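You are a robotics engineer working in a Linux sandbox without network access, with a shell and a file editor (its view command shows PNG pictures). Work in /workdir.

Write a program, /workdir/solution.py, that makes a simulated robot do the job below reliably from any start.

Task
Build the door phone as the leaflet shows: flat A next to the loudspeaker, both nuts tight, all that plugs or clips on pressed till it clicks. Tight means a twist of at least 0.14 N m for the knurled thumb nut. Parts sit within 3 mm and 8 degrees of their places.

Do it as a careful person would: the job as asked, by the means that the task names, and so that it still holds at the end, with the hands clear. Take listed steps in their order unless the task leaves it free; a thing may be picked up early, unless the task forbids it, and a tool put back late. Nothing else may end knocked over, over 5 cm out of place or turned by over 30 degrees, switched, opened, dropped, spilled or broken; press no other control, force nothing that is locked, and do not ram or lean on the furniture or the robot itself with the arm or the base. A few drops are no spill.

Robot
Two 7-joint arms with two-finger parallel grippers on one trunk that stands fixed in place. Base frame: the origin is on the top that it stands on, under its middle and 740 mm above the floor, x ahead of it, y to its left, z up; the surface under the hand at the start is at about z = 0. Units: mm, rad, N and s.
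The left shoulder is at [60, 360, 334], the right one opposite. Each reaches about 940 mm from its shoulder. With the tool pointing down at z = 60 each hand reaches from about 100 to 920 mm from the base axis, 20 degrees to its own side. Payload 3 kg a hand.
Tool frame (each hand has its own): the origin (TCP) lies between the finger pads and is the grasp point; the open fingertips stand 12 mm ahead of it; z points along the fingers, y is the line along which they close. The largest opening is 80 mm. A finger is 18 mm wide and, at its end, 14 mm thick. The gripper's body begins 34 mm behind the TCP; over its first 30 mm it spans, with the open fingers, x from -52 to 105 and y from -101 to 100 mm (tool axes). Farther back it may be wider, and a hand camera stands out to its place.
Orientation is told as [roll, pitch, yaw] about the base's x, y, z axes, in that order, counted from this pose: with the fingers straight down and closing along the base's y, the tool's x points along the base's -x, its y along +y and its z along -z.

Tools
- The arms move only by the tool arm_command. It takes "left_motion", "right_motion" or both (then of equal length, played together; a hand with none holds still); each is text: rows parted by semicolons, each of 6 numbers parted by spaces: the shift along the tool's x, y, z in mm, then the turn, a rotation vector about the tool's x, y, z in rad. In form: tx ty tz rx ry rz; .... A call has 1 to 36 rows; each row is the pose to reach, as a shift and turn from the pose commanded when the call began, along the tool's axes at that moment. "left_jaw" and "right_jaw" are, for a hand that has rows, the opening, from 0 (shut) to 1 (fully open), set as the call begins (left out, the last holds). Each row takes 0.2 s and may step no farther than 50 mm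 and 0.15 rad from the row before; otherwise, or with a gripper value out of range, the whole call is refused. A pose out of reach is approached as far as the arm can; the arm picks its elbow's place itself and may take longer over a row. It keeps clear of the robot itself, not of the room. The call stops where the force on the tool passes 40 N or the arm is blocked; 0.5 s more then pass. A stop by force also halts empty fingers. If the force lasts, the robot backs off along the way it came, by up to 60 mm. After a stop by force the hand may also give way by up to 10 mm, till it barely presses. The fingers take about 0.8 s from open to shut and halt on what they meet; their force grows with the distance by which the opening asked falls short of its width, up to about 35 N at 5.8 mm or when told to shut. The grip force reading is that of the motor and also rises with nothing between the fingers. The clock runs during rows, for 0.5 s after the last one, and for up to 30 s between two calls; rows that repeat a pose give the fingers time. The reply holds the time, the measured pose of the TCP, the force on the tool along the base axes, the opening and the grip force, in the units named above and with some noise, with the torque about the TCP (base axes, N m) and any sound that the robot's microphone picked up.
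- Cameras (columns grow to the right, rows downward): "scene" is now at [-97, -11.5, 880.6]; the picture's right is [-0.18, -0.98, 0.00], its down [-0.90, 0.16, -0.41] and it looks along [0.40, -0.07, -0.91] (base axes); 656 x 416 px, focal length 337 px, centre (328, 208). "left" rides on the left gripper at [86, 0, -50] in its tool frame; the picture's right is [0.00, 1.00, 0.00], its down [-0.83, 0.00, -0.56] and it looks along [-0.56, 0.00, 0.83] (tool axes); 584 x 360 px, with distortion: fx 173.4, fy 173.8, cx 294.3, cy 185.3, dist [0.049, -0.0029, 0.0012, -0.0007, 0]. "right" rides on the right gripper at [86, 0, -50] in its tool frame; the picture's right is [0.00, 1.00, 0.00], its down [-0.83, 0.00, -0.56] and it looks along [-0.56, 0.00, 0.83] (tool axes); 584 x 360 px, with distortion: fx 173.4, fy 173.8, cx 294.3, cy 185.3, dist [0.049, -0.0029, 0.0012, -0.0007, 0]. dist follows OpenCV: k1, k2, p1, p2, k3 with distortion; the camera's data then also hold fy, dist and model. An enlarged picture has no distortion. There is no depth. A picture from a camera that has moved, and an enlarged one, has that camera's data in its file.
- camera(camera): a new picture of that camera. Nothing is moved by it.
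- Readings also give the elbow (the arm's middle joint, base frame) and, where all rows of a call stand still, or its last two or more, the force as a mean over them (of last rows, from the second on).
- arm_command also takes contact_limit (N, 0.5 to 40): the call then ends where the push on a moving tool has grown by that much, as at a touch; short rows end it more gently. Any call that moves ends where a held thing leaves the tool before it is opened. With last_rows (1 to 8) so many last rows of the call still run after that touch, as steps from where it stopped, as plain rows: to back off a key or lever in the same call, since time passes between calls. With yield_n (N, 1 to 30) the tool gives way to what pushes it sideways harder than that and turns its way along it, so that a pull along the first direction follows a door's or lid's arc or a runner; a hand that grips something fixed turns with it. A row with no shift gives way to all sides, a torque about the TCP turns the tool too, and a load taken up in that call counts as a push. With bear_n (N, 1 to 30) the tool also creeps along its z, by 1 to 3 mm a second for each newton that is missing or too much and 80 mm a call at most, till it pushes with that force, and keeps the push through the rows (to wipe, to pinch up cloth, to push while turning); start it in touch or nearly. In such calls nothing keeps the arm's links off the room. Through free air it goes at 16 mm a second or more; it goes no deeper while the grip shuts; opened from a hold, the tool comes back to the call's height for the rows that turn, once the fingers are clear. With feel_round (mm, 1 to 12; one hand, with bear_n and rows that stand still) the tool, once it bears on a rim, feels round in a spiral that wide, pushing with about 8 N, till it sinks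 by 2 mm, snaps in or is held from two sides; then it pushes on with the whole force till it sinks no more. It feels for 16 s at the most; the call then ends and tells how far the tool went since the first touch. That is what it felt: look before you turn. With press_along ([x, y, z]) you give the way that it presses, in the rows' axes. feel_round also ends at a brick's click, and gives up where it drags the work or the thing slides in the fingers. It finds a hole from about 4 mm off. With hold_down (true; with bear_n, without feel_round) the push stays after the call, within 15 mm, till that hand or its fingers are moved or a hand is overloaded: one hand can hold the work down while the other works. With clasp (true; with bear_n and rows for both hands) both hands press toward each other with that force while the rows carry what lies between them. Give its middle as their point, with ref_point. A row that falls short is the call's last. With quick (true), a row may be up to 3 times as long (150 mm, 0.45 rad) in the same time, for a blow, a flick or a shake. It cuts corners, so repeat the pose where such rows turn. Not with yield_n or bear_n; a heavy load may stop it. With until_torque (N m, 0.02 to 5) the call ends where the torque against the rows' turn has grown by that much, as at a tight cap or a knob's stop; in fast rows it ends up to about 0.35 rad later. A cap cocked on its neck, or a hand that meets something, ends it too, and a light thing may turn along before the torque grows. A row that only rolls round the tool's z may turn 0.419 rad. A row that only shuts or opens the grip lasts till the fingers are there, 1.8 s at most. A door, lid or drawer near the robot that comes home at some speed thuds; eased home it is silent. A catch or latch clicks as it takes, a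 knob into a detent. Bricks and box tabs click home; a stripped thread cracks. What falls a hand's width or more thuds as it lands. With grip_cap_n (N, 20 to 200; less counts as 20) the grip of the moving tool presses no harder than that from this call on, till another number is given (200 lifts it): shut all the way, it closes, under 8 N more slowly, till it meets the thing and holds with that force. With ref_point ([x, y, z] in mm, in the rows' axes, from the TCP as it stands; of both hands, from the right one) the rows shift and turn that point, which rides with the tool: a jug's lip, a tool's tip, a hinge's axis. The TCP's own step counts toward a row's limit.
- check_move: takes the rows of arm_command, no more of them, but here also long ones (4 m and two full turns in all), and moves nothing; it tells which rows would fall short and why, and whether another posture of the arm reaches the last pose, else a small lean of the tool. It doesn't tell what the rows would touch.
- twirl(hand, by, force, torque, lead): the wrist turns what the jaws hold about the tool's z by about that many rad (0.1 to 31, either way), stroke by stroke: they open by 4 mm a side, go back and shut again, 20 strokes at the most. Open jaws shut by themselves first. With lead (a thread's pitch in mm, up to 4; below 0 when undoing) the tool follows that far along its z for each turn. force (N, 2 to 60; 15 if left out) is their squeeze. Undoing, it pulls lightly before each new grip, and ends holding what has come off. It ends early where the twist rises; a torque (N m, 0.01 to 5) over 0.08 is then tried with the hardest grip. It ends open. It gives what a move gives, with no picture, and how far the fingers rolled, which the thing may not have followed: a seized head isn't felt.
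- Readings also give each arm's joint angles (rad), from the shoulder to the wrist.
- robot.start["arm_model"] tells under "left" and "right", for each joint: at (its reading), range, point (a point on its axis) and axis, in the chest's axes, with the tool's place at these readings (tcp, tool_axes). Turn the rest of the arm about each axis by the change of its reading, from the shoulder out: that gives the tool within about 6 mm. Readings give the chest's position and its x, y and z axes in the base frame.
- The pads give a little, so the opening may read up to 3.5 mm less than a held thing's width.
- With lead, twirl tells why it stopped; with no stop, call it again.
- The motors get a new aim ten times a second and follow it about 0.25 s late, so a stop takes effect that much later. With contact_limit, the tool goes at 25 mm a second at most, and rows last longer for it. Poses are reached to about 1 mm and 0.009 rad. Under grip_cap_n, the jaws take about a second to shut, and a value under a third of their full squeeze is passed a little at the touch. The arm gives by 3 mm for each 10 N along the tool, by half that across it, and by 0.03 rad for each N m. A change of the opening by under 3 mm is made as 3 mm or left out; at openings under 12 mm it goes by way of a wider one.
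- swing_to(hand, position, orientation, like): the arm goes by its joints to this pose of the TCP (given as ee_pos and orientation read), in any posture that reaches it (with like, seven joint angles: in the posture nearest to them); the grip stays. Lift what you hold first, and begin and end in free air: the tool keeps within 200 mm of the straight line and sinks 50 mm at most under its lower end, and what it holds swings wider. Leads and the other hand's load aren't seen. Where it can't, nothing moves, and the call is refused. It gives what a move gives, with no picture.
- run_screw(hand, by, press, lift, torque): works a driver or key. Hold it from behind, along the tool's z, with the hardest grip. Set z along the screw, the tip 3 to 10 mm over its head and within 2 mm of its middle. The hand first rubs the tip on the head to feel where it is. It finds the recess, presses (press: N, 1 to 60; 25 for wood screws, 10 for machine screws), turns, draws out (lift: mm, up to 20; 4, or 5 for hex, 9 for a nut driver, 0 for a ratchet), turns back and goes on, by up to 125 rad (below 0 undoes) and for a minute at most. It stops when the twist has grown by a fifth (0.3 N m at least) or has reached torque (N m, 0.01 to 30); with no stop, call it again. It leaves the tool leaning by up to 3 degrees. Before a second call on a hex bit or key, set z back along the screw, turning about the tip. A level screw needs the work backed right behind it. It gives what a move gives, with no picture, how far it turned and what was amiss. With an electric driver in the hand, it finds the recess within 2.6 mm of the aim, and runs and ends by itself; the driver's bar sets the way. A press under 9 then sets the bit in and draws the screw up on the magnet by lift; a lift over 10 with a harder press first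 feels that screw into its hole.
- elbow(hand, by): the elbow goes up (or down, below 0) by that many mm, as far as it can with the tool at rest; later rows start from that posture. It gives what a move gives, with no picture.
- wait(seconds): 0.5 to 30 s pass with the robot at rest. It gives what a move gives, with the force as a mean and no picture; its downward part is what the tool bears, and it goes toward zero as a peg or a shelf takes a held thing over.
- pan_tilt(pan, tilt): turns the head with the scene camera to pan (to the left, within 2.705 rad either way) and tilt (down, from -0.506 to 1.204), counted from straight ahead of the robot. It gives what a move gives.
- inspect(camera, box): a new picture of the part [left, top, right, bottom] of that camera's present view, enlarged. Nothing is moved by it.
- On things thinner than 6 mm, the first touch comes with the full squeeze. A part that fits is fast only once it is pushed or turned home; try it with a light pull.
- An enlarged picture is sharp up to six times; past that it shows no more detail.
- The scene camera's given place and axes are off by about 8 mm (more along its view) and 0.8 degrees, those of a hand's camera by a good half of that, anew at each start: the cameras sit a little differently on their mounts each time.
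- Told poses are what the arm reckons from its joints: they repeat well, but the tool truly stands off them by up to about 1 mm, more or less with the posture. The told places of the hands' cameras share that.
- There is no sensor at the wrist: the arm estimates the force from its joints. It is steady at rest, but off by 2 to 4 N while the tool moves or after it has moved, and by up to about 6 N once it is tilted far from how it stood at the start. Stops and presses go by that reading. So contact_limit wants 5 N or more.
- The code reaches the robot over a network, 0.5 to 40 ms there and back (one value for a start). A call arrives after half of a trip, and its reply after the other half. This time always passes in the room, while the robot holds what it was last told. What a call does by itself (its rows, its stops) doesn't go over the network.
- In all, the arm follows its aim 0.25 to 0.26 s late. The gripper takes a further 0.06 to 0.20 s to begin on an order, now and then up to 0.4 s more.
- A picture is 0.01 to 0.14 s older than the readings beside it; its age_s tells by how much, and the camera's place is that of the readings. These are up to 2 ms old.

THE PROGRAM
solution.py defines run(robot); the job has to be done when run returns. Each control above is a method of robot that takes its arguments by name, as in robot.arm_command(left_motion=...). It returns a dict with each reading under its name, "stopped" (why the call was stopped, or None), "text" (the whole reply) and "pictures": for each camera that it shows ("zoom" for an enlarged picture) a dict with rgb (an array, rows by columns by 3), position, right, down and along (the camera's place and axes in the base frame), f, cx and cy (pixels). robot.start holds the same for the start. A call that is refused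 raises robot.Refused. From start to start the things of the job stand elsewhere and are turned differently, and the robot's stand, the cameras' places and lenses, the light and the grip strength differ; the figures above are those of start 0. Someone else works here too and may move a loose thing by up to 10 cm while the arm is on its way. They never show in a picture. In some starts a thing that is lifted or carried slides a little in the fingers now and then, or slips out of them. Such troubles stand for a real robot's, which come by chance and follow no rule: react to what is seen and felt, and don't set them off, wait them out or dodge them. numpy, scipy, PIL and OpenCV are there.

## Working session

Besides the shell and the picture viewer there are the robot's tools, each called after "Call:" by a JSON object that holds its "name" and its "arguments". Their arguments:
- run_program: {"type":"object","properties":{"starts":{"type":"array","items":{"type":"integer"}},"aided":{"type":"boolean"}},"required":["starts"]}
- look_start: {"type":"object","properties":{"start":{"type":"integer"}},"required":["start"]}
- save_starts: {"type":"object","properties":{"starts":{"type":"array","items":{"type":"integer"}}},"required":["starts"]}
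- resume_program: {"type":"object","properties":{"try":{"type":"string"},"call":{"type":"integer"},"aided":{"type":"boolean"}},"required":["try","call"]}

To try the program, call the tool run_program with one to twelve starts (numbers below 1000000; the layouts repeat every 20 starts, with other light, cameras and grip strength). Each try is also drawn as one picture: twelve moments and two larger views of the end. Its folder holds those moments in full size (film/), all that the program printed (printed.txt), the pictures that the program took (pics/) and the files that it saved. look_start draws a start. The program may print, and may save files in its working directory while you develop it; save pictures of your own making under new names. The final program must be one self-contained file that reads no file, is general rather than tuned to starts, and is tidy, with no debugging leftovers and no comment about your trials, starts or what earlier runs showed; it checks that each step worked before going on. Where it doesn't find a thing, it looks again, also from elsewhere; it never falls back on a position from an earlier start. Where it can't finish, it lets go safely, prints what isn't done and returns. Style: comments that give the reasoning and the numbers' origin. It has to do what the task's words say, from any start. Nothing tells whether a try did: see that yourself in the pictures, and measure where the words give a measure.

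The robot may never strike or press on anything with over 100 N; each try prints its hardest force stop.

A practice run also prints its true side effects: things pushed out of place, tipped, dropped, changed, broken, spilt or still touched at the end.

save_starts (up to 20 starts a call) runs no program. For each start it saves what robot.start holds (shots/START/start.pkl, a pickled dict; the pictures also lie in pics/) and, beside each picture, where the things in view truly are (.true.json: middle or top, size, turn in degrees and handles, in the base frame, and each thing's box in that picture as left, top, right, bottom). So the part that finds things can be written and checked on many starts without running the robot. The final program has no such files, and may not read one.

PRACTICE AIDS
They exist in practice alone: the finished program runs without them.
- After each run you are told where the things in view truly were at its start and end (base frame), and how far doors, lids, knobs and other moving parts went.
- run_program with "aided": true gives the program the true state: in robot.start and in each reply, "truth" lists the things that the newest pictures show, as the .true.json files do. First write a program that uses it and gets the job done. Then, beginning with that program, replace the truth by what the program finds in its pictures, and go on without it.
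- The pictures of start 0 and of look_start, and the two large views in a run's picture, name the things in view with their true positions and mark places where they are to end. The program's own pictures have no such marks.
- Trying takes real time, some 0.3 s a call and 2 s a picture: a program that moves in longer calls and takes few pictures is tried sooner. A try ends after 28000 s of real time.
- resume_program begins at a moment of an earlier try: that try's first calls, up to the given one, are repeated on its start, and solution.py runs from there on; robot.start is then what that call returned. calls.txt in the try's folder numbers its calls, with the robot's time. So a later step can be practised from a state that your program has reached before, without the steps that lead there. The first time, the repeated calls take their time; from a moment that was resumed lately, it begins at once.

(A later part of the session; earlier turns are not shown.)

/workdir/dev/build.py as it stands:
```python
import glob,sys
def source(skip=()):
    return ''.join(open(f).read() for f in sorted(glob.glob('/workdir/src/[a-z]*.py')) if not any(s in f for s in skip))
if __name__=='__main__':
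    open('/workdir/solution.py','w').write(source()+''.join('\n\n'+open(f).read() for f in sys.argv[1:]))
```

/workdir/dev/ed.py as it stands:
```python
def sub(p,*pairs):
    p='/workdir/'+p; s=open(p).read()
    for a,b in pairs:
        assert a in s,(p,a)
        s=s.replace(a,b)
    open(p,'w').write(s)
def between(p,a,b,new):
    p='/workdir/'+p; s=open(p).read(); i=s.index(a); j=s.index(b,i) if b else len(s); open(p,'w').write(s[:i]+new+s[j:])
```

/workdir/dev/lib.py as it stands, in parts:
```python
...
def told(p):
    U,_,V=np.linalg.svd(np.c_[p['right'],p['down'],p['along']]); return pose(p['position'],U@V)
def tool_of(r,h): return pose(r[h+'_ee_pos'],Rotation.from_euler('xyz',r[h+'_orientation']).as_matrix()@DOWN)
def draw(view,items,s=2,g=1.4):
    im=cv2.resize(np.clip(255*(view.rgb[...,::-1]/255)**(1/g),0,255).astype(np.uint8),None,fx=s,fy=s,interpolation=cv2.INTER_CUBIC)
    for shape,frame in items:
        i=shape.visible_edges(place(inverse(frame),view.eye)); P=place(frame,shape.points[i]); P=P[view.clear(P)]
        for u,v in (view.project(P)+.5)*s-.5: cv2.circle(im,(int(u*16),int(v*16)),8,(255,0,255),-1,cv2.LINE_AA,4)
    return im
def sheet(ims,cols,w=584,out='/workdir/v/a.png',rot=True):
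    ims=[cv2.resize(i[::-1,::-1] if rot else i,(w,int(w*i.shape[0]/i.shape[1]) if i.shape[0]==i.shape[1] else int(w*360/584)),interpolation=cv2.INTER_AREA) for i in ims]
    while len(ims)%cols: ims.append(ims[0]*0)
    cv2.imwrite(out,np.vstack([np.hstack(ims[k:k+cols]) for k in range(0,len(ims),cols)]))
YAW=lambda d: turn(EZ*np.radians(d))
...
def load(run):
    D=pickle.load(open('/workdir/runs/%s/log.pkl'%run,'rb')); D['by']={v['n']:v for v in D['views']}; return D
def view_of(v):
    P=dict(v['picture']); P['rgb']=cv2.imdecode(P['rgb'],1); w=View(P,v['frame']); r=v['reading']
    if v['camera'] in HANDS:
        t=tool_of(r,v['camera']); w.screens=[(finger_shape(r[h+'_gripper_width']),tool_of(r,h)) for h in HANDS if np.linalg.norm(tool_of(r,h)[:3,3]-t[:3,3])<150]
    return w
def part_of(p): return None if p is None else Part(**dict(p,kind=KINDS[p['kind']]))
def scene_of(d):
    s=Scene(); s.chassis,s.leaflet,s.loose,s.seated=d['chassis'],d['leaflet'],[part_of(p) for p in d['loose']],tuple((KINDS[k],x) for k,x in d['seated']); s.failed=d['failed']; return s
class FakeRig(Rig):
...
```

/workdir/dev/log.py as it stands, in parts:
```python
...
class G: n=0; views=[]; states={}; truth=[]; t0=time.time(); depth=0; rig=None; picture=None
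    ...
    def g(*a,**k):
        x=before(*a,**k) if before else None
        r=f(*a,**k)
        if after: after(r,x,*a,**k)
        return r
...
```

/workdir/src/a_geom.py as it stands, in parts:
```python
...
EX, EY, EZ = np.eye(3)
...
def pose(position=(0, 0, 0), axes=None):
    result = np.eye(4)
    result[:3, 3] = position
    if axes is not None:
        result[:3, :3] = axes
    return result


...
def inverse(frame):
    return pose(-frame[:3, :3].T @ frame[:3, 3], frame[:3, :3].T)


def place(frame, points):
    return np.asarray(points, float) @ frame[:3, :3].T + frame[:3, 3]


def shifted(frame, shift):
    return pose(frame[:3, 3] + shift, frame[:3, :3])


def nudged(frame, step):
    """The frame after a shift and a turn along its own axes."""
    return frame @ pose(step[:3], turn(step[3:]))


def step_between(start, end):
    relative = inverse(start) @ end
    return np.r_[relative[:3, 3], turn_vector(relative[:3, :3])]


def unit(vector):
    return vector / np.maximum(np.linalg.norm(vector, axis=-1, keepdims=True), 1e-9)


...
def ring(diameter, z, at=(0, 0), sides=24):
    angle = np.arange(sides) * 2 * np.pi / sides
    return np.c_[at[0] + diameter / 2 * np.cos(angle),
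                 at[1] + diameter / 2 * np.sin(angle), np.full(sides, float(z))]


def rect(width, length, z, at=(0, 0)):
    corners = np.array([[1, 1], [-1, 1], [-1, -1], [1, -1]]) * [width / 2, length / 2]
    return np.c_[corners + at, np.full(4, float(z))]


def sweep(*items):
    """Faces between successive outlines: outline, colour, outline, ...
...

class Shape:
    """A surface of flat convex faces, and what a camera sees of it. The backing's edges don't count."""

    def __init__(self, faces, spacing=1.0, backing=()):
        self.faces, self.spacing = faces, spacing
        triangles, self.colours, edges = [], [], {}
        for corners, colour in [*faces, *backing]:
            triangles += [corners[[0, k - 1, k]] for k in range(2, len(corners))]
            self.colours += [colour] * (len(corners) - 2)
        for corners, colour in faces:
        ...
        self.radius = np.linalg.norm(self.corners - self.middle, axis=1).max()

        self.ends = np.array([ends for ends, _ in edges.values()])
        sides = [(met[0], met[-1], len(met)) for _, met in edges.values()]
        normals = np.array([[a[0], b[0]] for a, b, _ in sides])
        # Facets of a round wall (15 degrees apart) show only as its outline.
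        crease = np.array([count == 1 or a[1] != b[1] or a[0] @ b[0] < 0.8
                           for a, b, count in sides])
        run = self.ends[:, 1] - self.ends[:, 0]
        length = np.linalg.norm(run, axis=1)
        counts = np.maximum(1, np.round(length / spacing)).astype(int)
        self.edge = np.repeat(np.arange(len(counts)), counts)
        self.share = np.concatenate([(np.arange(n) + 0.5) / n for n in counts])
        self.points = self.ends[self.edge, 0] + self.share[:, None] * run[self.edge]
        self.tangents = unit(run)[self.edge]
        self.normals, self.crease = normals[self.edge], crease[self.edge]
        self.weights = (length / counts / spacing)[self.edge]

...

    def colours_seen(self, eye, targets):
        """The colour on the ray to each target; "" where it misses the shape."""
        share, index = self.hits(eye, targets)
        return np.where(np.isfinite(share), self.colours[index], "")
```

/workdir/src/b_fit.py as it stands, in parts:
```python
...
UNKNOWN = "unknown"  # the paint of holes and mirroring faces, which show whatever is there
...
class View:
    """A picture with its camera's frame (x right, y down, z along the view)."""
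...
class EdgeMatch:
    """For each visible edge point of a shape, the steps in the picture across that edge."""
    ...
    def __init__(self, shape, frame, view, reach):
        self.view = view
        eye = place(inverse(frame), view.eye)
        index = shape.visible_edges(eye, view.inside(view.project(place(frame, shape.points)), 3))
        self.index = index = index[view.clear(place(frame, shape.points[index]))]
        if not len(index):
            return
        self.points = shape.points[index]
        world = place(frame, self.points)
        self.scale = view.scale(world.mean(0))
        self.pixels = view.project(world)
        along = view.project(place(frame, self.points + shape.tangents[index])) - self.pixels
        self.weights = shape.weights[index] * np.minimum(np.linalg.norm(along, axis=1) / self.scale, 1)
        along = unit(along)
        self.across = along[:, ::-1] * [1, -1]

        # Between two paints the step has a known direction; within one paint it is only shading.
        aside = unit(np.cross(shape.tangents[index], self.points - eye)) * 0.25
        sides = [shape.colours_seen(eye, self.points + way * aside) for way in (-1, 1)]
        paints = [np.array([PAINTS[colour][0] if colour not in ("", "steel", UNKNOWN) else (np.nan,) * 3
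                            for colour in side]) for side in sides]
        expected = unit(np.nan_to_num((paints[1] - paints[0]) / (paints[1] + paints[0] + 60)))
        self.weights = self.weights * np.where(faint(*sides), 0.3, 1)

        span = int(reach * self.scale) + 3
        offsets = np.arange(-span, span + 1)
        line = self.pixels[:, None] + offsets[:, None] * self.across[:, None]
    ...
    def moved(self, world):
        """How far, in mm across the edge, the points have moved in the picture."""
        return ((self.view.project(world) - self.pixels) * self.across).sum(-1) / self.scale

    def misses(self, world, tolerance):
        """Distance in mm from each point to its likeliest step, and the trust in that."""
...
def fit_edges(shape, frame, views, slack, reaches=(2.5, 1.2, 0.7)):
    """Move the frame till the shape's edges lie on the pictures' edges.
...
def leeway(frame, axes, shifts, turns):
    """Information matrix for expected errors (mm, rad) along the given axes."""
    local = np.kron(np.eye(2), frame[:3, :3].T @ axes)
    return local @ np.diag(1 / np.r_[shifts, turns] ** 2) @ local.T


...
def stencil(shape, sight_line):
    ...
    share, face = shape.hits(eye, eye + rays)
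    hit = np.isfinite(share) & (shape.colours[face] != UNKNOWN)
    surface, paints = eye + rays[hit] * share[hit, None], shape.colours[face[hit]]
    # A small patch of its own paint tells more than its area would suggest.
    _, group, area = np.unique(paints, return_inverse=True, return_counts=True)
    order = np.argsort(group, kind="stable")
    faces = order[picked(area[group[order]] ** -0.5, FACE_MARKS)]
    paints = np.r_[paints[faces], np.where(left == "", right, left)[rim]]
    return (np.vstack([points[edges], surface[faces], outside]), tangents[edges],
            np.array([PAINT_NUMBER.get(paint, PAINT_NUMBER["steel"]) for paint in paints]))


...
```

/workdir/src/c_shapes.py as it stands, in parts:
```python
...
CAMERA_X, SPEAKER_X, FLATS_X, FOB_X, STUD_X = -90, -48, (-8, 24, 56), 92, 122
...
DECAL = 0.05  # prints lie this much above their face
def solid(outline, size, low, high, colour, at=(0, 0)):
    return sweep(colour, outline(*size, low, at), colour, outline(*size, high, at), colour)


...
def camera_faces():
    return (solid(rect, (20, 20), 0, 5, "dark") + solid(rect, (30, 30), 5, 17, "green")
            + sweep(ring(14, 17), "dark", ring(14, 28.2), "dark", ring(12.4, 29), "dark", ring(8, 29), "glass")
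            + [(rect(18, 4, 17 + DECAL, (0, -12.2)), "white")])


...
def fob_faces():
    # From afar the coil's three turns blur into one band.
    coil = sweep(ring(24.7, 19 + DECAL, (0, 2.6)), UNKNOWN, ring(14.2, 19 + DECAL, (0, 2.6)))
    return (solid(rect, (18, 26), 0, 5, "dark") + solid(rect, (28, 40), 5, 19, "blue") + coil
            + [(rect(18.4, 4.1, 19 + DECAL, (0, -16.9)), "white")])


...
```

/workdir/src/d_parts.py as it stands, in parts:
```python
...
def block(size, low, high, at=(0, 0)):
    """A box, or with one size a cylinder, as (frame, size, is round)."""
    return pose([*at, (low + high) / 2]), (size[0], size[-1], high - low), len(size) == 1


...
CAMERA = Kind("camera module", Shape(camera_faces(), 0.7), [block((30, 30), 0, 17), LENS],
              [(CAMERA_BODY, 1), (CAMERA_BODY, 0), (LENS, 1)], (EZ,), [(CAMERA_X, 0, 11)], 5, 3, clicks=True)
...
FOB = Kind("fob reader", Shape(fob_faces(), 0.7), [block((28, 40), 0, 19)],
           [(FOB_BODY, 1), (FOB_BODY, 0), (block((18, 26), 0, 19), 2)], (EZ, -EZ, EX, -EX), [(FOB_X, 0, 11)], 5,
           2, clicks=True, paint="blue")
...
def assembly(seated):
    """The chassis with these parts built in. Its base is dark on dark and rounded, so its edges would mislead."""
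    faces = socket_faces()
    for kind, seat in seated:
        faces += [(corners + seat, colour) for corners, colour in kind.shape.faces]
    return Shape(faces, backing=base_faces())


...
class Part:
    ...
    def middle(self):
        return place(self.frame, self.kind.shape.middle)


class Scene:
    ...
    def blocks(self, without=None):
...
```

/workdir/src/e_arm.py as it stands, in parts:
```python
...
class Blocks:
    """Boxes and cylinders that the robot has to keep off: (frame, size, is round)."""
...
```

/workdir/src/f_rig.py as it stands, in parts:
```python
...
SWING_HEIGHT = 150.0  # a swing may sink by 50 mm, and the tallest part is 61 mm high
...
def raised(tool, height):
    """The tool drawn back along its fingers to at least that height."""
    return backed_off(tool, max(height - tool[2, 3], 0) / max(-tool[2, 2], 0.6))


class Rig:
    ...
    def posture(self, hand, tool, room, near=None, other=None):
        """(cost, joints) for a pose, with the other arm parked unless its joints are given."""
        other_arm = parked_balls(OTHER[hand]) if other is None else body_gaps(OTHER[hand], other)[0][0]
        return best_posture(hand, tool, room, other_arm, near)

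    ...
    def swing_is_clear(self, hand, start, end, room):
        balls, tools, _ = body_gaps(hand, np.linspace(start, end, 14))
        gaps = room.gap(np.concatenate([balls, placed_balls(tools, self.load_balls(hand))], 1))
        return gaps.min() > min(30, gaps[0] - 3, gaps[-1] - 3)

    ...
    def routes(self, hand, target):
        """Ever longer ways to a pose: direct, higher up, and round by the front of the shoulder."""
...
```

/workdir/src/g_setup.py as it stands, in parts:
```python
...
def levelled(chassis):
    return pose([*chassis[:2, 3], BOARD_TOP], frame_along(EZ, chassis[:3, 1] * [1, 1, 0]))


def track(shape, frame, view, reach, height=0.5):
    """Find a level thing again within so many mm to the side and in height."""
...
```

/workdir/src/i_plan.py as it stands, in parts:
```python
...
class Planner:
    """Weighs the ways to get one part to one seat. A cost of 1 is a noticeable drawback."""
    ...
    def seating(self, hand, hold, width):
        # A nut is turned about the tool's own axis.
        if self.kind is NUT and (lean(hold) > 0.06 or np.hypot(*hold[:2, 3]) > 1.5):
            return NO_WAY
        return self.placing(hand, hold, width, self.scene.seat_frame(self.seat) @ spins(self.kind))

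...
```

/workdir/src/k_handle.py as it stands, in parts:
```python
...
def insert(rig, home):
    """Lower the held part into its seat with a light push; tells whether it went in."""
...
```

View /workdir/v/a.png

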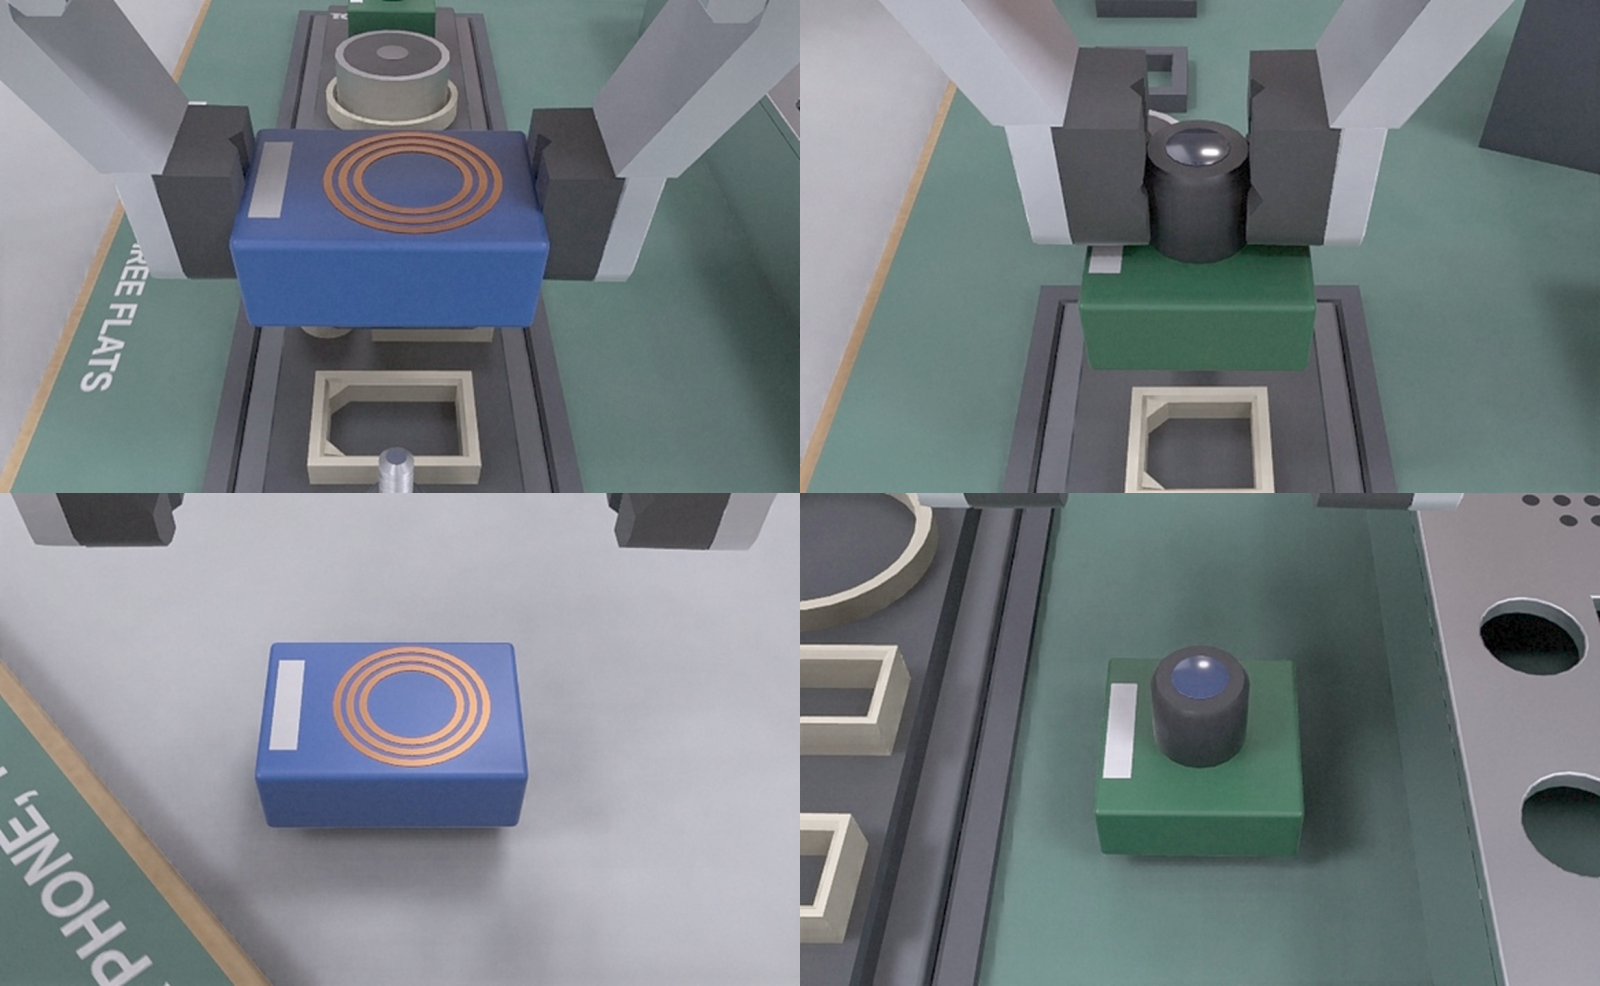

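```bash
cd /workdir && bash dev/snap.sh pre_round >/dev/null; cd dev && python3 - <<'E'
from ed import *
sub('../src/a_geom.py',
('''class Shape:
    """A surface''','''# Radius of the edges of the moulded bodies, by their paint. Left out, it would put a part 2 mm too far away.
FILLETS = {"green": 1.2, "blue": 1.2, "red": 1.0, "yellow": 1.0, "teal": 1.0}


class Shape:
    """A surface'''),
('''        run = self.ends[:, 1] - self.ends[:, 0]
''','''        fillets = np.array([FILLETS.get(a[1], 0) * (count == 2 and a[1] == b[1]) for a, b, count in sides])
        run = self.ends[:, 1] - self.ends[:, 0]
'''),
('''        self.normals, self.crease = normals[self.edge], crease[self.edge]
''','''        self.normals, self.crease, self.fillets = normals[self.edge], crease[self.edge], fillets[self.edge]
'''),
('''    def colours_seen(''','''    def apparent(self, index, eye):
        """Where these edge points show: a fillet's outline is where the sight grazes it, else its middle."""
        points, normals = self.points[index], self.normals[index]
        outward, grazing = normals.sum(1), unit(np.cross(self.tangents[index], points - eye))
        grazing *= np.sign((grazing * outward).sum(1, keepdims=True))
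        both_seen = (np.einsum("nij,nj->ni", normals, eye - points) > 0).all(1, keepdims=True)
        return points + self.fillets[index, None] * (np.where(both_seen, unit(outward), grazing) - outward)

    def colours_seen('''))
sub('../src/b_fit.py',
('''        self.points = shape.points[index]
''','''        self.points = shape.apparent(index, eye)
'''),
('''        sides = [shape.colours_seen(eye, self.points + way * aside) for way in (-1, 1)]''','''        sides = [shape.colours_seen(eye, shape.points[index] + way * aside) for way in (-1, 1)]'''),
('''np.vstack([points[edges], surface[faces], outside])''','''np.vstack([shape.apparent(index[edges], eye), surface[faces], outside])'''))
E
cat > dims.py <<'E'
import sys,pickle; sys.path.insert(0,'/workdir/dev')
from lib import *
def fit_dims(make,dims,free,obs,reaches=(1.5,1.2,0.8,0.6,0.5),sig=2.0):
    """obs: list of [view, prior frame, slack]; every view has its own pose nudge"""
    cur=[o[1] for o in obs]
    for reach in reaches:
        sh=make(**dims); others=[make(**{**dims,k:dims[k]+0.001}) for k in free]; sh=make(**dims)
        cur=[nudged(o[1],np.zeros(6)) if c is None else c for c,o in zip(cur,obs)]
        ms=[EdgeMatch(sh,c,o[0],reach) for c,o in zip(cur,obs)]
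        dP=[]
        for m,c,o in zip(ms,cur,obs):
            eye=place(inverse(c),o[0].eye); dP.append(np.array([(s.apparent(m.index,eye)-m.points)/0.001 if len(s.points)==len(sh.points) else 0*m.points for s in others]))
        n=len(free); x=np.zeros(n+6*len(obs)); probes=np.diag([0.05]*3+[0.002]*3)
        for tol in reach*np.array([.8,.6,.45,.35,.3]):
            H=np.zeros((len(x),)*2); H[:n,:n]=np.eye(n)/sig**2; g=-H@x
            for j,(m,o) in enumerate(zip(ms,obs)):
                s=slice(n+6*j,n+6*j+6); F=nudged(cur[j],x[s]); H[s,s]+=o[2]; g[s]+=o[2]@step_between(F,o[1])
                P=m.points+np.tensordot(x[:n],dP[j],1); b=m.moved(place(F,P))
                J=np.zeros((len(P),len(x)))
                for k in range(n): J[:,k]=(m.moved(place(F,P+0.01*dP[j][k]))-b)/0.01
                for k in range(6): J[:,n+6*j+k]=(m.moved(place(nudged(F,probes[k]),P))-b)/probes[k,k]
                r,w=m.misses(place(F,P),tol); W=J.T*w/0.09; H+=W@J; g+=W@r
            x+=np.linalg.solve(H,g)
        for i,k in enumerate(free): dims[k]+=x[i]
        cur=[nudged(c,x[n+6*j:n+6*j+6]) for j,c in enumerate(cur)]
    sd=np.sqrt(np.diag(np.linalg.inv(H)))
    print(' '.join('%s=%.2f(%.2f)'%(k,dims[k],sd[i]) for i,k in enumerate(free)))
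    return dims,cur
E
cat > d_fob.py <<'E'
from dims import *
import lib
D=load('026_start7')
def camera(w,z0,z1,r,ld,lz,lc,gd,gz,sw,sl,sy):
    lib.FILLETS['green']=r
    return Shape(solid(rect,(w,w),z0,z1,'green')+sweep(ring(ld,z1),'dark',ring(ld,lz-lc),'dark',ring(ld-2*lc,lz),'dark',ring(gd,gz),'glass')+[(rect(sw,sl,z1+.05,(0,sy)),'white')],0.7)
def fob(w,l,z0,z1,r,sw,sl,sy,r0,r1,ry):
    lib.FILLETS['blue']=r
    return Shape(solid(rect,(w,l),z0,z1,'blue')+[(rect(sw,sl,z1+.05,(0,sy)),'white')]+sweep(ring(r1,z1+.05,(0,ry)),UNKNOWN,ring(r0,z1+.05,(0,ry))),0.7)
def run(make,d,fixed,obs):
    d,cur=fit_dims(make,d,[k for k in d if k not in fixed],obs); sh=make(**d)
    for c,o in zip(cur,obs): print(step_between(o[1],c),fit_edges(sh,c,[o[0]],leeway(c,np.eye(3),[3]*3,[.05]*3)).frame[:3,3]-c[:3,3])
    return [draw(o[0],[(sh,c)],2) for c,o in zip(cur,obs)]
def flat(n,F,s=2): return [view_of(D['by'][n]),F,leeway(F,np.eye(3),[s,s,.1],[.002,.002,.05])]
def seated(n,seat,kind):
    v=D['by'][n]; w=view_of(v); sc=scene_of(v['state']); ch=track(assembly(sc.seated),levelled(sc.chassis),w,4,1.5).frame
    F=ch@pose(seat); w.screens.append((assembly(sc.seated),ch)); return [w,F,leeway(F,np.eye(3),[.3,.3,.15],[.005,.005,.01])]
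def held(n):
    v=D['by'][n]; p=part_of(v['state']['held']); F=tool_of(v['reading'],p.hand)@inverse(p.hold); return [view_of(v),F,leeway(F,np.eye(3),[3,3,3],[.02]*3)]
F=pose([216,111,0],YAW(49))
ims=run(fob,dict(w=28,l=40,z0=5,z1=19,r=1.2,sw=18.4,sl=4.1,sy=-16.5,r0=14.2,r1=24.7,ry=2.6),('w','l'),[flat(155,F),flat(157,F),flat(159,F)]+[seated(n,(FOB_X,0,11),FOB) for n in (183,215,383,415)]+[held(n) for n in (169,173,199)])
F=pose([212,284,0],YAW(-128)); F2=pose([412,80,9],YAW(-90))
im2=run(camera,dict(w=30,z0=5,z1=17,r=1.2,ld=14,lz=29,lc=.8,gd=8,gz=29,sw=18,sl=4,sy=-12.2),('w',),[flat(58,F),flat(61,F),flat(77,F2),flat(80,F2),seated(107,(CAMERA_X,0,11),CAMERA),held(67),held(91),held(95)])
sheet([ims[2],ims[3],ims[7],im2[3],im2[4],im2[6]],3,640)
E
OPENBLAS_NUM_THREADS=1 python3 d_fob.py
```

```text
Traceback (most recent call last):
  File "<stdin>", line 2, in <module>
  File "/workdir/dev/ed.py", line 2, in sub
    p='/workdir/'+p; s=open(p).read()
                       ~~~~^^^
FileNotFoundError: [Errno 2] No such file or directory: '/workdir/../src/a_geom.py'
Traceback (most recent call last):
  File "/workdir/dev/d_fob.py", line 21, in <module>
    ims=run(fob,dict(w=28,l=40,z0=5,z1=19,r=1.2,sw=18.4,sl=4.1,sy=-16.5,r0=14.2,r1=24.7,ry=2.6),('w','l'),[flat(155,F),flat(157,F),flat(159,F)]+[seated(n,(FOB_X,0,11),FOB) for n in (183,215,383,415)]+[held(n) for n in (169,173,199)])
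  File "/workdir/dev/d_fob.py", line 11, in run
    d,cur=fit_dims(make,d,[k for k in d if k not in fixed],obs); sh=make(**d)
          ~~~~~~~~^^^^^^^^^^^^^^^^^^^^^^^^^^^^^^^^^^^^^^^^^^^^^
  File "/workdir/dev/dims.py", line 7, in fit_dims
    sh=make(**dims); others=[make(**{**dims,k:dims[k]+0.001}) for k in free]; sh=make(**dims)
  File "/workdir/dev/d_fob.py", line 8, in fob
    lib.FILLETS['blue']=r
    ^^^^^^^^^^^
AttributeError: module 'lib' has no attribute 'FILLETS'
```

View /workdir/v/a.png

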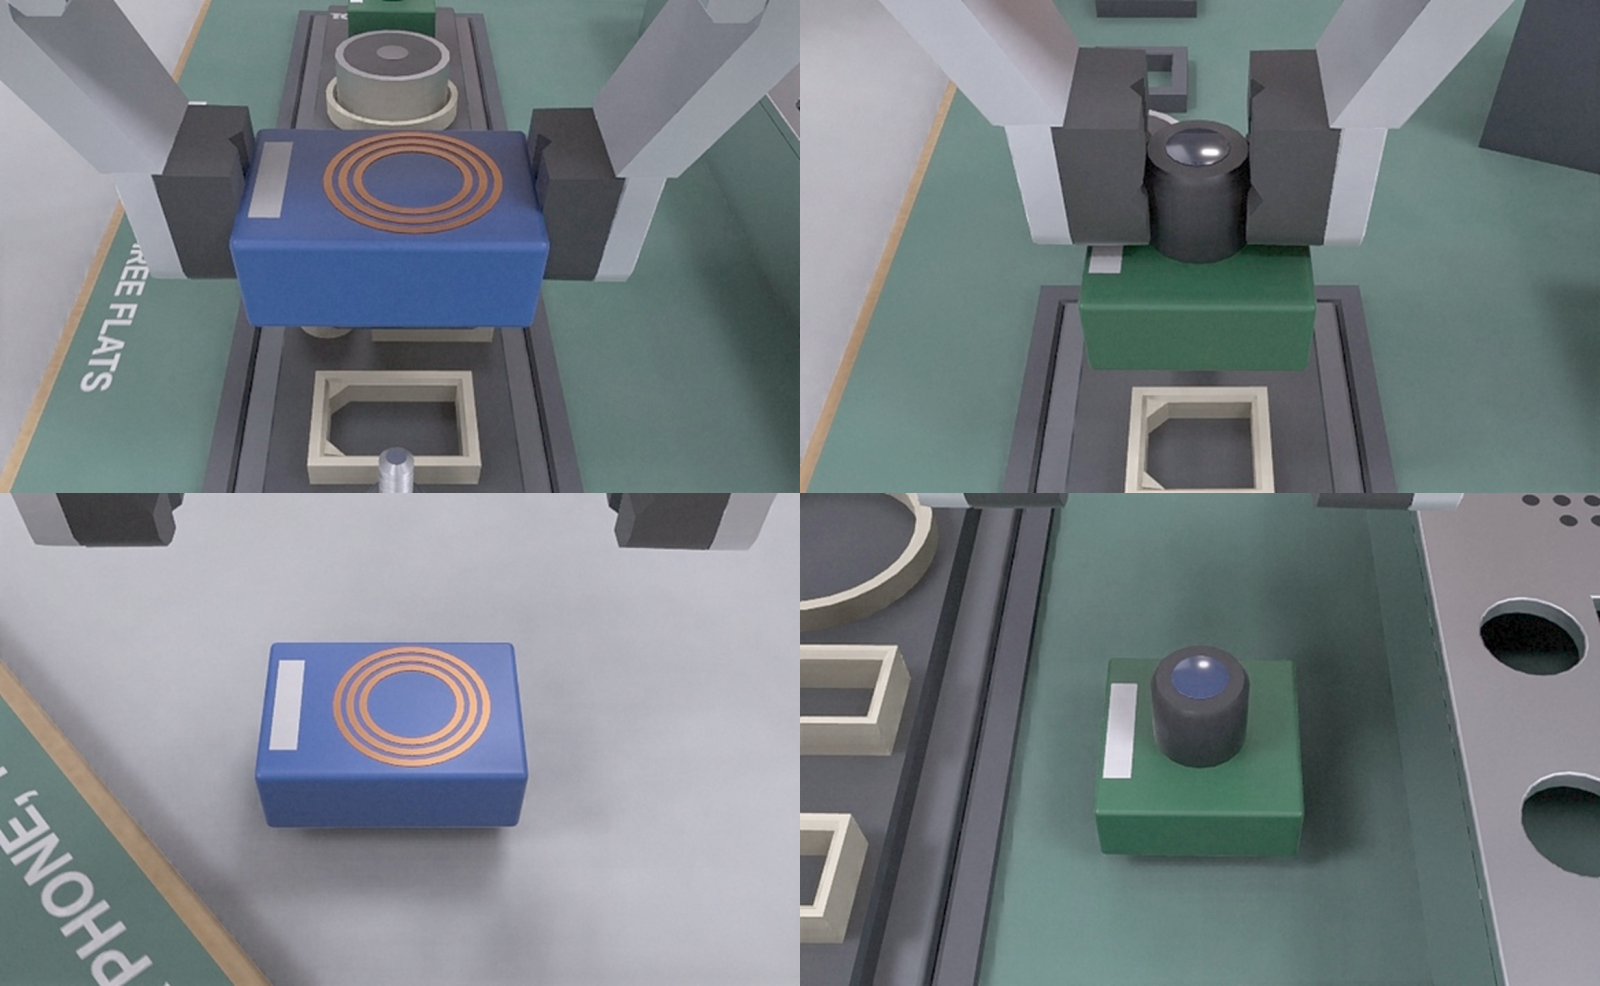

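```bash
cd /workdir/dev && cat ed.py && python3 - <<'E'
from ed import *
sub('src/a_geom.py',
('''class Shape:
    """A surface''','''# Radius of the edges of the moulded bodies, by their paint. Left out, it would put a part 2 mm too far away.
FILLETS = {"green": 1.2, "blue": 1.2, "red": 1.0, "yellow": 1.0, "teal": 1.0}


class Shape:
    """A surface'''),
('''        run = self.ends[:, 1] - self.ends[:, 0]
''','''        fillets = np.array([FILLETS.get(a[1], 0) * (count == 2 and a[1] == b[1]) for a, b, count in sides])
        run = self.ends[:, 1] - self.ends[:, 0]
'''),
('''        self.normals, self.crease = normals[self.edge], crease[self.edge]
''','''        self.normals, self.crease, self.fillets = normals[self.edge], crease[self.edge], fillets[self.edge]
'''),
('''    def colours_seen(''','''    def apparent(self, index, eye):
        """Where these edge points show: a fillet's outline is where the sight grazes it, else its middle."""
        points, normals = self.points[index], self.normals[index]
        outward, grazing = normals.sum(1), unit(np.cross(self.tangents[index], points - eye))
        grazing *= np.sign((grazing * outward).sum(1, keepdims=True))
        both_seen = (np.einsum("nij,nj->ni", normals, eye - points) > 0).all(1, keepdims=True)
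        return points + self.fillets[index, None] * (np.where(both_seen, unit(outward), grazing) - outward)

    def colours_seen('''))
sub('src/b_fit.py',
('''        self.points = shape.points[index]
''','''        self.points = shape.apparent(index, eye)
'''),
('''        sides = [shape.colours_seen(eye, self.points + way * aside) for way in (-1, 1)]''','''        sides = [shape.colours_seen(eye, shape.points[index] + way * aside) for way in (-1, 1)]'''),
('''np.vstack([points[edges], surface[faces], outside])''','''np.vstack([shape.apparent(index[edges], eye), surface[faces], outside])'''))
E
OPENBLAS_NUM_THREADS=1 python3 d_fob.py
```

```text
def sub(p,*pairs):
    p='/workdir/'+p; s=open(p).read()
    for a,b in pairs:
        assert a in s,(p,a)
        s=s.replace(a,b)
    open(p,'w').write(s)
def between(p,a,b,new):
    p='/workdir/'+p; s=open(p).read(); i=s.index(a); j=s.index(b,i) if b else len(s); open(p,'w').write(s[:i]+new+s[j:])
z0=4.80(0.10) z1=19.03(0.10) r=1.38(0.06) sw=18.21(0.09) sl=4.08(0.03) sy=-16.10(0.03) r0=14.20(2.00) r1=24.70(2.00) ry=2.60(2.00)
[-0.46  0.63 -0.07 -0.   -0.   -0.  ] [ 0.19 -0.17 -0.35]
[-0.28  0.51  0.01 -0.   -0.   -0.01] [0.18 0.05 0.04]
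[-0.01  0.61 -0.07  0.   -0.   -0.01] [ 0.17  0.06 -0.02]
[ 0.02  0.05  0.07 -0.   -0.    0.  ] [-0.07 -0.25  0.19]
[ 0.02  0.01  0.09 -0.   -0.   -0.01] [-0.09 -0.27  0.23]
[ 0.13  0.02  0.05 -0.   -0.   -0.  ] [-0.16  0.01 -0.  ]
[ 0.08 -0.13  0.08 -0.   -0.    0.01] [-1.75 -0.14 -0.24]
[ 2.31 -0.83  1.88  0.01  0.   -0.01] [ 0.06 -0.05  0.02]
[ 2.29 -0.64  1.44 -0.   -0.01 -0.  ] [ 0.01 -0.   -0.02]
[ 2.41 -0.16  1.78  0.01  0.   -0.01] [ 0.05 -0.05 -0.01]
z0=4.78(0.16) z1=16.82(0.18) r=0.96(0.13) ld=13.84(0.04) lz=28.76(0.15) lc=0.70(0.04) gd=7.99(0.06) gz=29.01(0.15) sw=18.03(0.11) sl=4.08(0.05) sy=-12.03(0.04)
[-0.04  0.15 -0.09 -0.    0.    0.01] [-0.47  0.4  -0.51]
[ 0.   -0.72  0.02 -0.    0.    0.  ] [-0.02  0.05  0.02]
[-0.33 -0.77 -0.01 -0.    0.   -0.  ] [0.03 0.22 0.02]
[ 0.15 -0.65  0.01  0.    0.   -0.  ] [0.04 0.08 0.09]
[-0.3  -0.02  0.16 -0.   -0.01 -0.01] [-0.01 -0.25  0.16]
[-0.73  1.61  0.6   0.    0.    0.  ] [-0.    0.02  0.01]
[ 0.96 -0.05  0.63 -0.   -0.   -0.01] [ 0.12 -0.08 -0.12]
[ 0.81  0.24  0.72 -0.   -0.01 -0.  ] [ 0.12 -0.09 -0.07]
```

```bash
cd /workdir/dev && sed -i "s/r0=14.2,r1=24.7,ry=2.6/r0=14.0,r1=24.2,ry=2.6/; s/z0=5,z1=19,r=1.2,sw=18.4,sl=4.1,sy=-16.5/z0=4.8,z1=18.9,r=1.4,sw=18.1,sl=4.05,sy=-16.1/" d_fob.py && OPENBLAS_NUM_THREADS=1 python3 d_fob.py | head -11
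cat > d_pl.py <<'E'
from dims import *
import lib
S=pickle.load(open('/workdir/runs/004_start0/shots_a.pkl','rb'))
def plate(w,l,z0,z1,fw,fl,r):
    for c in ('red','yellow','teal'): lib.FILLETS[c]=r
    return Shape(solid(rect,(fw,fl),0,z0,'dark')+solid(rect,(w,l),z0,z1,'red'),0.7)
ims=[]
for i in range(13,25): 
    v=View(S[i][1],told(S[i][1])); ims.append(draw(v,[],1))
sheet(ims,4,480)
E
OPENBLAS_NUM_THREADS=1 python3 d_pl.py
```

```text
z0=5.00(0.11) z1=19.22(0.11) r=1.52(0.06) sw=18.09(0.09) sl=4.07(0.03) sy=-15.98(0.03) r0=13.78(0.04) r1=24.26(0.04) ry=3.01(0.02)
[-0.34  0.55 -0.05  0.    0.   -0.  ] [-0.11 -0.09 -0.24]
[-0.19  0.47 -0.01  0.   -0.   -0.  ] [0.03 0.06 0.04]
[ 0.02  0.54 -0.13  0.   -0.   -0.  ] [-0.07 -0.07 -0.16]
[ 0.14 -0.02  0.1   0.    0.    0.  ] [ 0.02 -0.07  0.09]
[ 0.15 -0.06  0.12 -0.    0.   -0.01] [ 0.   -0.07  0.1 ]
[ 0.04 -0.03  0.06  0.   -0.01 -0.  ] [-0.03 -0.11 -0.05]
[-0.06 -0.14  0.12 -0.   -0.    0.01] [-1.72 -0.33 -0.32]
[ 2.36 -0.95  1.76  0.01  0.01 -0.01] [ 0.02 -0.03  0.01]
[ 2.23 -0.8   1.28 -0.   -0.    0.  ] [-0.01 -0.06  0.01]
[ 2.39 -0.29  1.65  0.01  0.01 -0.  ] [ 0.01 -0.08  0.03]
```

View /workdir/v/a.png

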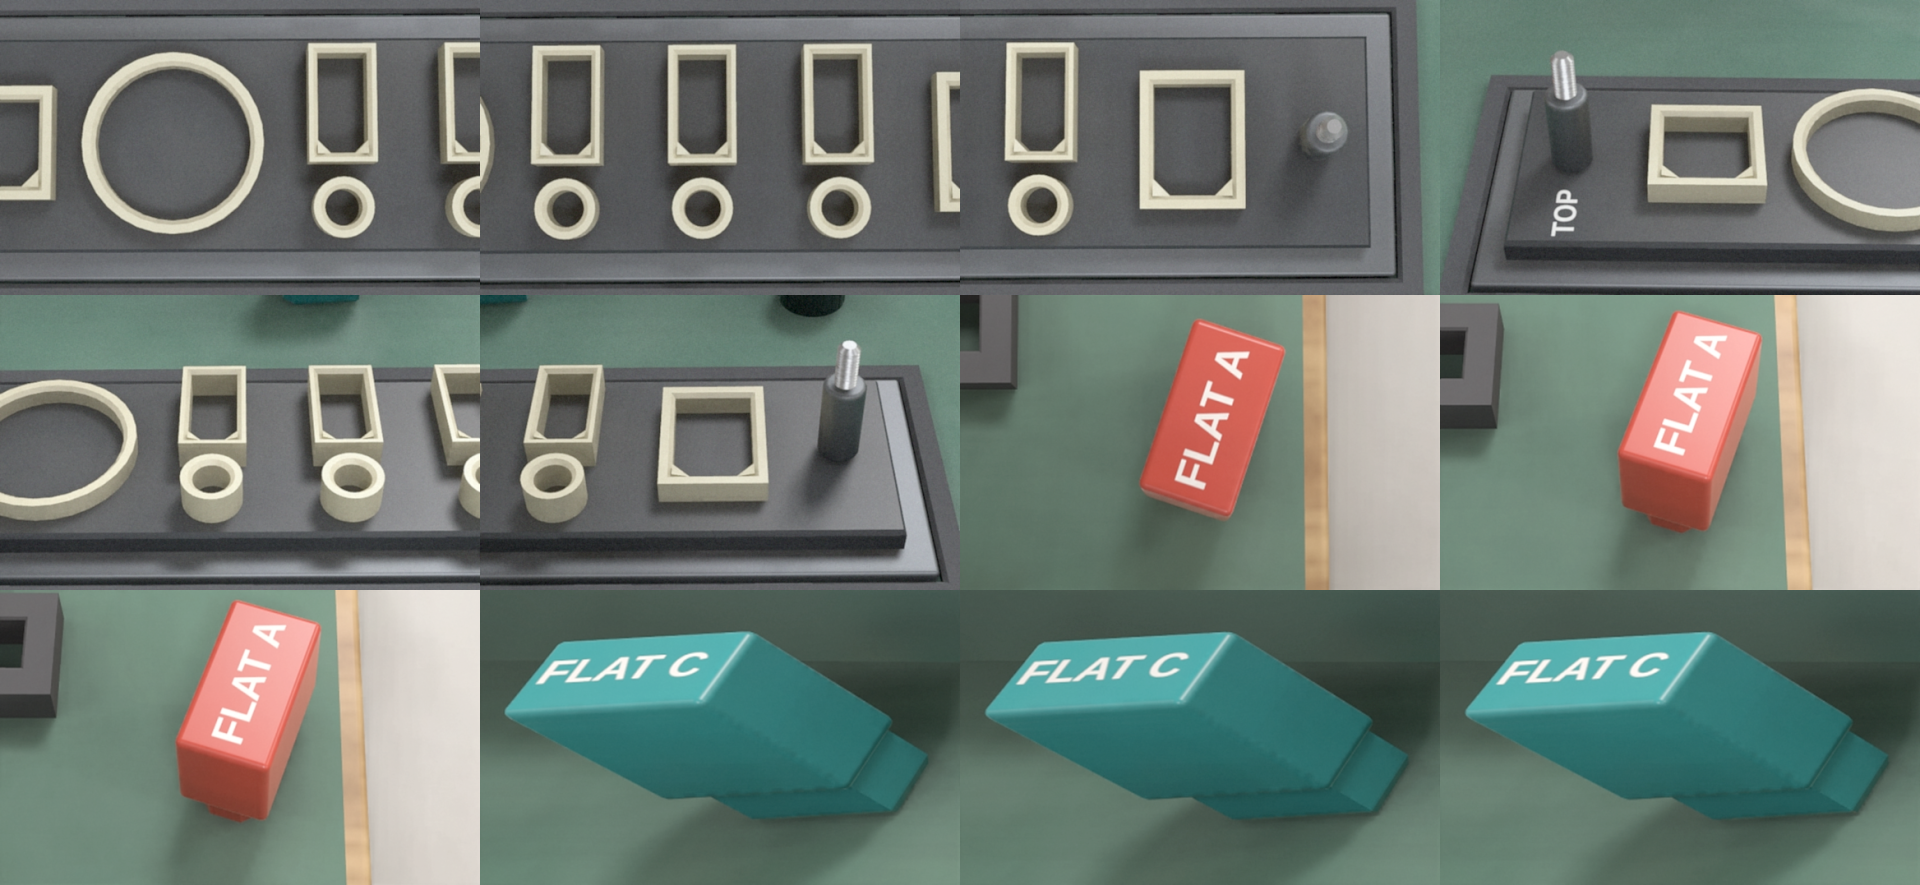

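```bash
cd /workdir/dev && python3 - <<'E'
from ed import *
sub('src/a_geom.py',('{"green": 1.2, "blue": 1.2,','{"green": 1.0, "blue": 1.5,'))
sub('src/c_shapes.py',
('''sweep(ring(14, 17), "dark", ring(14, 28.2), "dark", ring(12.4, 29), "dark", ring(8, 29), "glass")''','''sweep(ring(13.9, 17), "dark", ring(13.9, 28.3), "dark", ring(12.5, 29), "dark", ring(8, 29.2), "glass")'''),
('(0, -12.2)','(0, -12)'),
('sweep(ring(24.7, 19 + DECAL, (0, 2.6)), UNKNOWN, ring(14.2, 19 + DECAL, (0, 2.6)))','sweep(ring(24.3, 19 + DECAL, (0, 3)), UNKNOWN, ring(13.8, 19 + DECAL, (0, 3)))'),
('rect(18.4, 4.1, 19 + DECAL, (0, -16.9))','rect(18, 4, 19 + DECAL, (0, -16))'))
E
cat > /tmp/a.py <<'E'
import sys; sys.path.insert(0,'/workdir/dev')
from lib import *
D=load('026_start0'); v=D['by'][67]; rig=FakeRig(D['states'][68],v['reading']); hand='right'
print(rig.tool(hand),rig.joints(hand),rig.joints('left'))
pl=Planner(rig,rig.held,CAMERA.seats[0]); p=rig.held
cost,seated=pl.seating(p.hand,p.hold,p.width); target=shifted(seated@p.hold,35*EZ); print(cost,target)
room=Blocks(rig.scene.blocks()+[block((4000,4000),0,40)])
here=raised(rig.tool(hand),SWING_HEIGHT); c,j=rig.posture(hand,here,room,rig.joints(hand)); print(c,j)
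rig.reading=dict(rig.reading); rig.reading['right_ee_pos']=here[:3,3]; rig.reading['right_joint angles']=j
for route in rig.routes(hand,target):
    stops=[rig.joints(hand)]; out=[]
    for tool in route:
        cost,joints=rig.posture(hand,tool,room,None if tool is route[-1] else stops[-1])
        out.append((tool[:3,3].round(),round(cost,2),joints,cost<np.inf and rig.swing_is_clear(hand,stops[-1],joints,room)))
        if cost==np.inf: break
        stops.append(joints)
    print(out)
E
OPENBLAS_NUM_THREADS=1 python3 /tmp/a.py; sed -n 60,72p ../runs/026_start0/calls.txt | cut -c1-250
```

```text
[[ -0.72   0.7    0.   163.6 ]
 [  0.7    0.72  -0.    95.3 ]
 [ -0.    -0.    -1.    76.9 ]
 [  0.     0.     0.     1.  ]] [-0.09  1.22  1.35  2.38 -1.47  1.18 -3.29] [-0.06 -0.69 -0.04  2.   -0.03  1.83 -0.1 ]
0.1750136953857133 [[  0.    -1.    -0.01 290.26]
 [ -1.    -0.    -0.    18.48]
 [  0.     0.01  -1.    75.25]
 [  0.     0.     0.     1.  ]]
1.0660677232728337 [-0.17  1.21  1.55  2.39 -1.33  1.3  -3.33]
[(array([291.,  19., 150.]), np.float64(0.21), array([ 1.62,  0.04, -0.59,  2.58,  0.04,  0.53, -0.58]), np.False_)]
[(array([164.,  96., 230.]), np.float64(1.24), array([-0.18,  1.33,  1.77,  2.35, -1.26,  1.54, -3.33]), np.True_), (array([291.,  19., 150.]), np.float64(0.21), array([ 1.62,  0.04, -0.59,  2.58,  0.04,  0.53, -0.58]), np.False_)]
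[(array([291.,  19., 230.]), np.float64(0.15), array([ 0.44, -0.19,  0.59,  2.53,  0.15,  0.77, -0.66]), np.False_), (array([291.,  19., 150.]), np.float64(0.21), array([ 1.62,  0.04, -0.59,  2.58,  0.04,  0.53, -0.58]), np.True_)]
[(array([164.,  96., 230.]), np.float64(1.24), array([-0.18,  1.33,  1.77,  2.35, -1.26,  1.54, -3.33]), np.True_), (array([291.,  19., 230.]), np.float64(0.15), array([ 0.44, -0.19,  0.59,  2.53,  0.15,  0.77, -0.66]), np.False_), (array([291.,  19., 150.]), np.float64(0.21), array([ 1.62,  0.04, -0.59,  2.58,  0.04,  0.53, -0.58]), np.True_)]
[(array([164.,  96., 340.]), np.float64(4.35), array([ 2.76, -0.83, -1.18,  2.26, -0.77,  1.36, -3.57]), np.False_), (array([291.,  19., 150.]), np.float64(0.21), array([ 1.62,  0.04, -0.59,  2.58,  0.04,  0.53, -0.58]), np.True_)]
[(array([292.,  19., 340.]), np.float64(0.04), array([ 0.62, -0.34,  0.37,  2.38,  0.14,  1.08, -0.66]), np.False_), (array([291.,  19., 150.]), np.float64(0.21), array([ 1.62,  0.04, -0.59,  2.58,  0.04,  0.53, -0.58]), np.True_)]
[(array([164.,  96., 340.]), np.float64(4.35), array([ 2.76, -0.83, -1.18,  2.26, -0.77,  1.36, -3.57]), np.False_), (array([292.,  19., 340.]), np.float64(0.14), array([ 1.72, -0.4 , -0.65,  2.38, -0.26,  1.1 , -0.34]), np.True_), (array([291.,  19., 150.]), np.float64(0.21), array([ 1.62,  0.04, -0.59,  2.58,  0.04,  0.53, -0.58]), np.True_)]
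[(array([ 440., -200.,  250.]), np.float64(0.2), array([ 0.09, -0.31,  0.31,  2.62,  0.13,  0.82,  0.3 ]), np.False_), (array([291.,  19., 150.]), np.float64(0.21), array([ 1.62,  0.04, -0.59,  2.58,  0.04,  0.53, -0.58]), np.True_)]
[(array([164.,  96., 250.]), np.float64(1.3), array([-0.17,  1.34,  1.81,  2.33, -1.24,  1.59, -3.33]), np.True_), (array([ 440., -200.,  250.]), np.float64(0.2), array([ 0.09, -0.31,  0.31,  2.62,  0.13,  0.82,  0.3 ]), np.False_), (array([291.,  19., 250.]), np.float64(0.03), array([ 0.88, -0.19,  0.15,  2.52,  0.04,  0.82, -0.58]), np.True_), (array([291.,  19., 150.]), np.float64(0.21), array([ 1.62,  0.04, -0.59,  2.58,  0.04,  0.53, -0.58]), np.True_)]
[(array([ 440., -200.,  400.]), np.float64(0.02), array([ 0.13, -0.47,  0.23,  2.36,  0.11,  1.25,  0.3 ]), np.False_), (array([291.,  19., 150.]), np.float64(0.21), array([ 1.62,  0.04, -0.59,  2.58,  0.04,  0.53, -0.58]), np.True_)]
[(array([164.,  96., 400.]), np.float64(5.24), array([ 2.69, -0.73, -1.06,  2.16, -0.63,  1.43, -3.65]), np.False_), (array([ 440., -200.,  400.]), np.float64(0.14), array([ 1.16, -0.59, -0.64,  2.35, -0.35,  1.3 ,  0.71]), np.True_), (array([292.,  20., 400.]), np.float64(0.01), array([ 1.21, -0.36, -0.16,  2.27, -0.06,  1.23, -0.5 ]), np.True_), (array([291.,  19., 150.]), np.float64(0.21), array([ 1.62,  0.04, -0.59,  2.58,  0.04,  0.53, -0.58]), np.True_)]
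60 101.2 s arm_command
61 101.2 s inspect
62 102.0 s arm_command
63 105.3 s arm_command
64 106.7 s arm_command
65 107.6 s arm_command
66 108.6 s arm_command
67 108.6 s inspect
68 109.8 s arm_command
69 115.2 s swing_to
70 116.9 s swing_to
71 117.8 s arm_command
72 118.5 s arm_command
```

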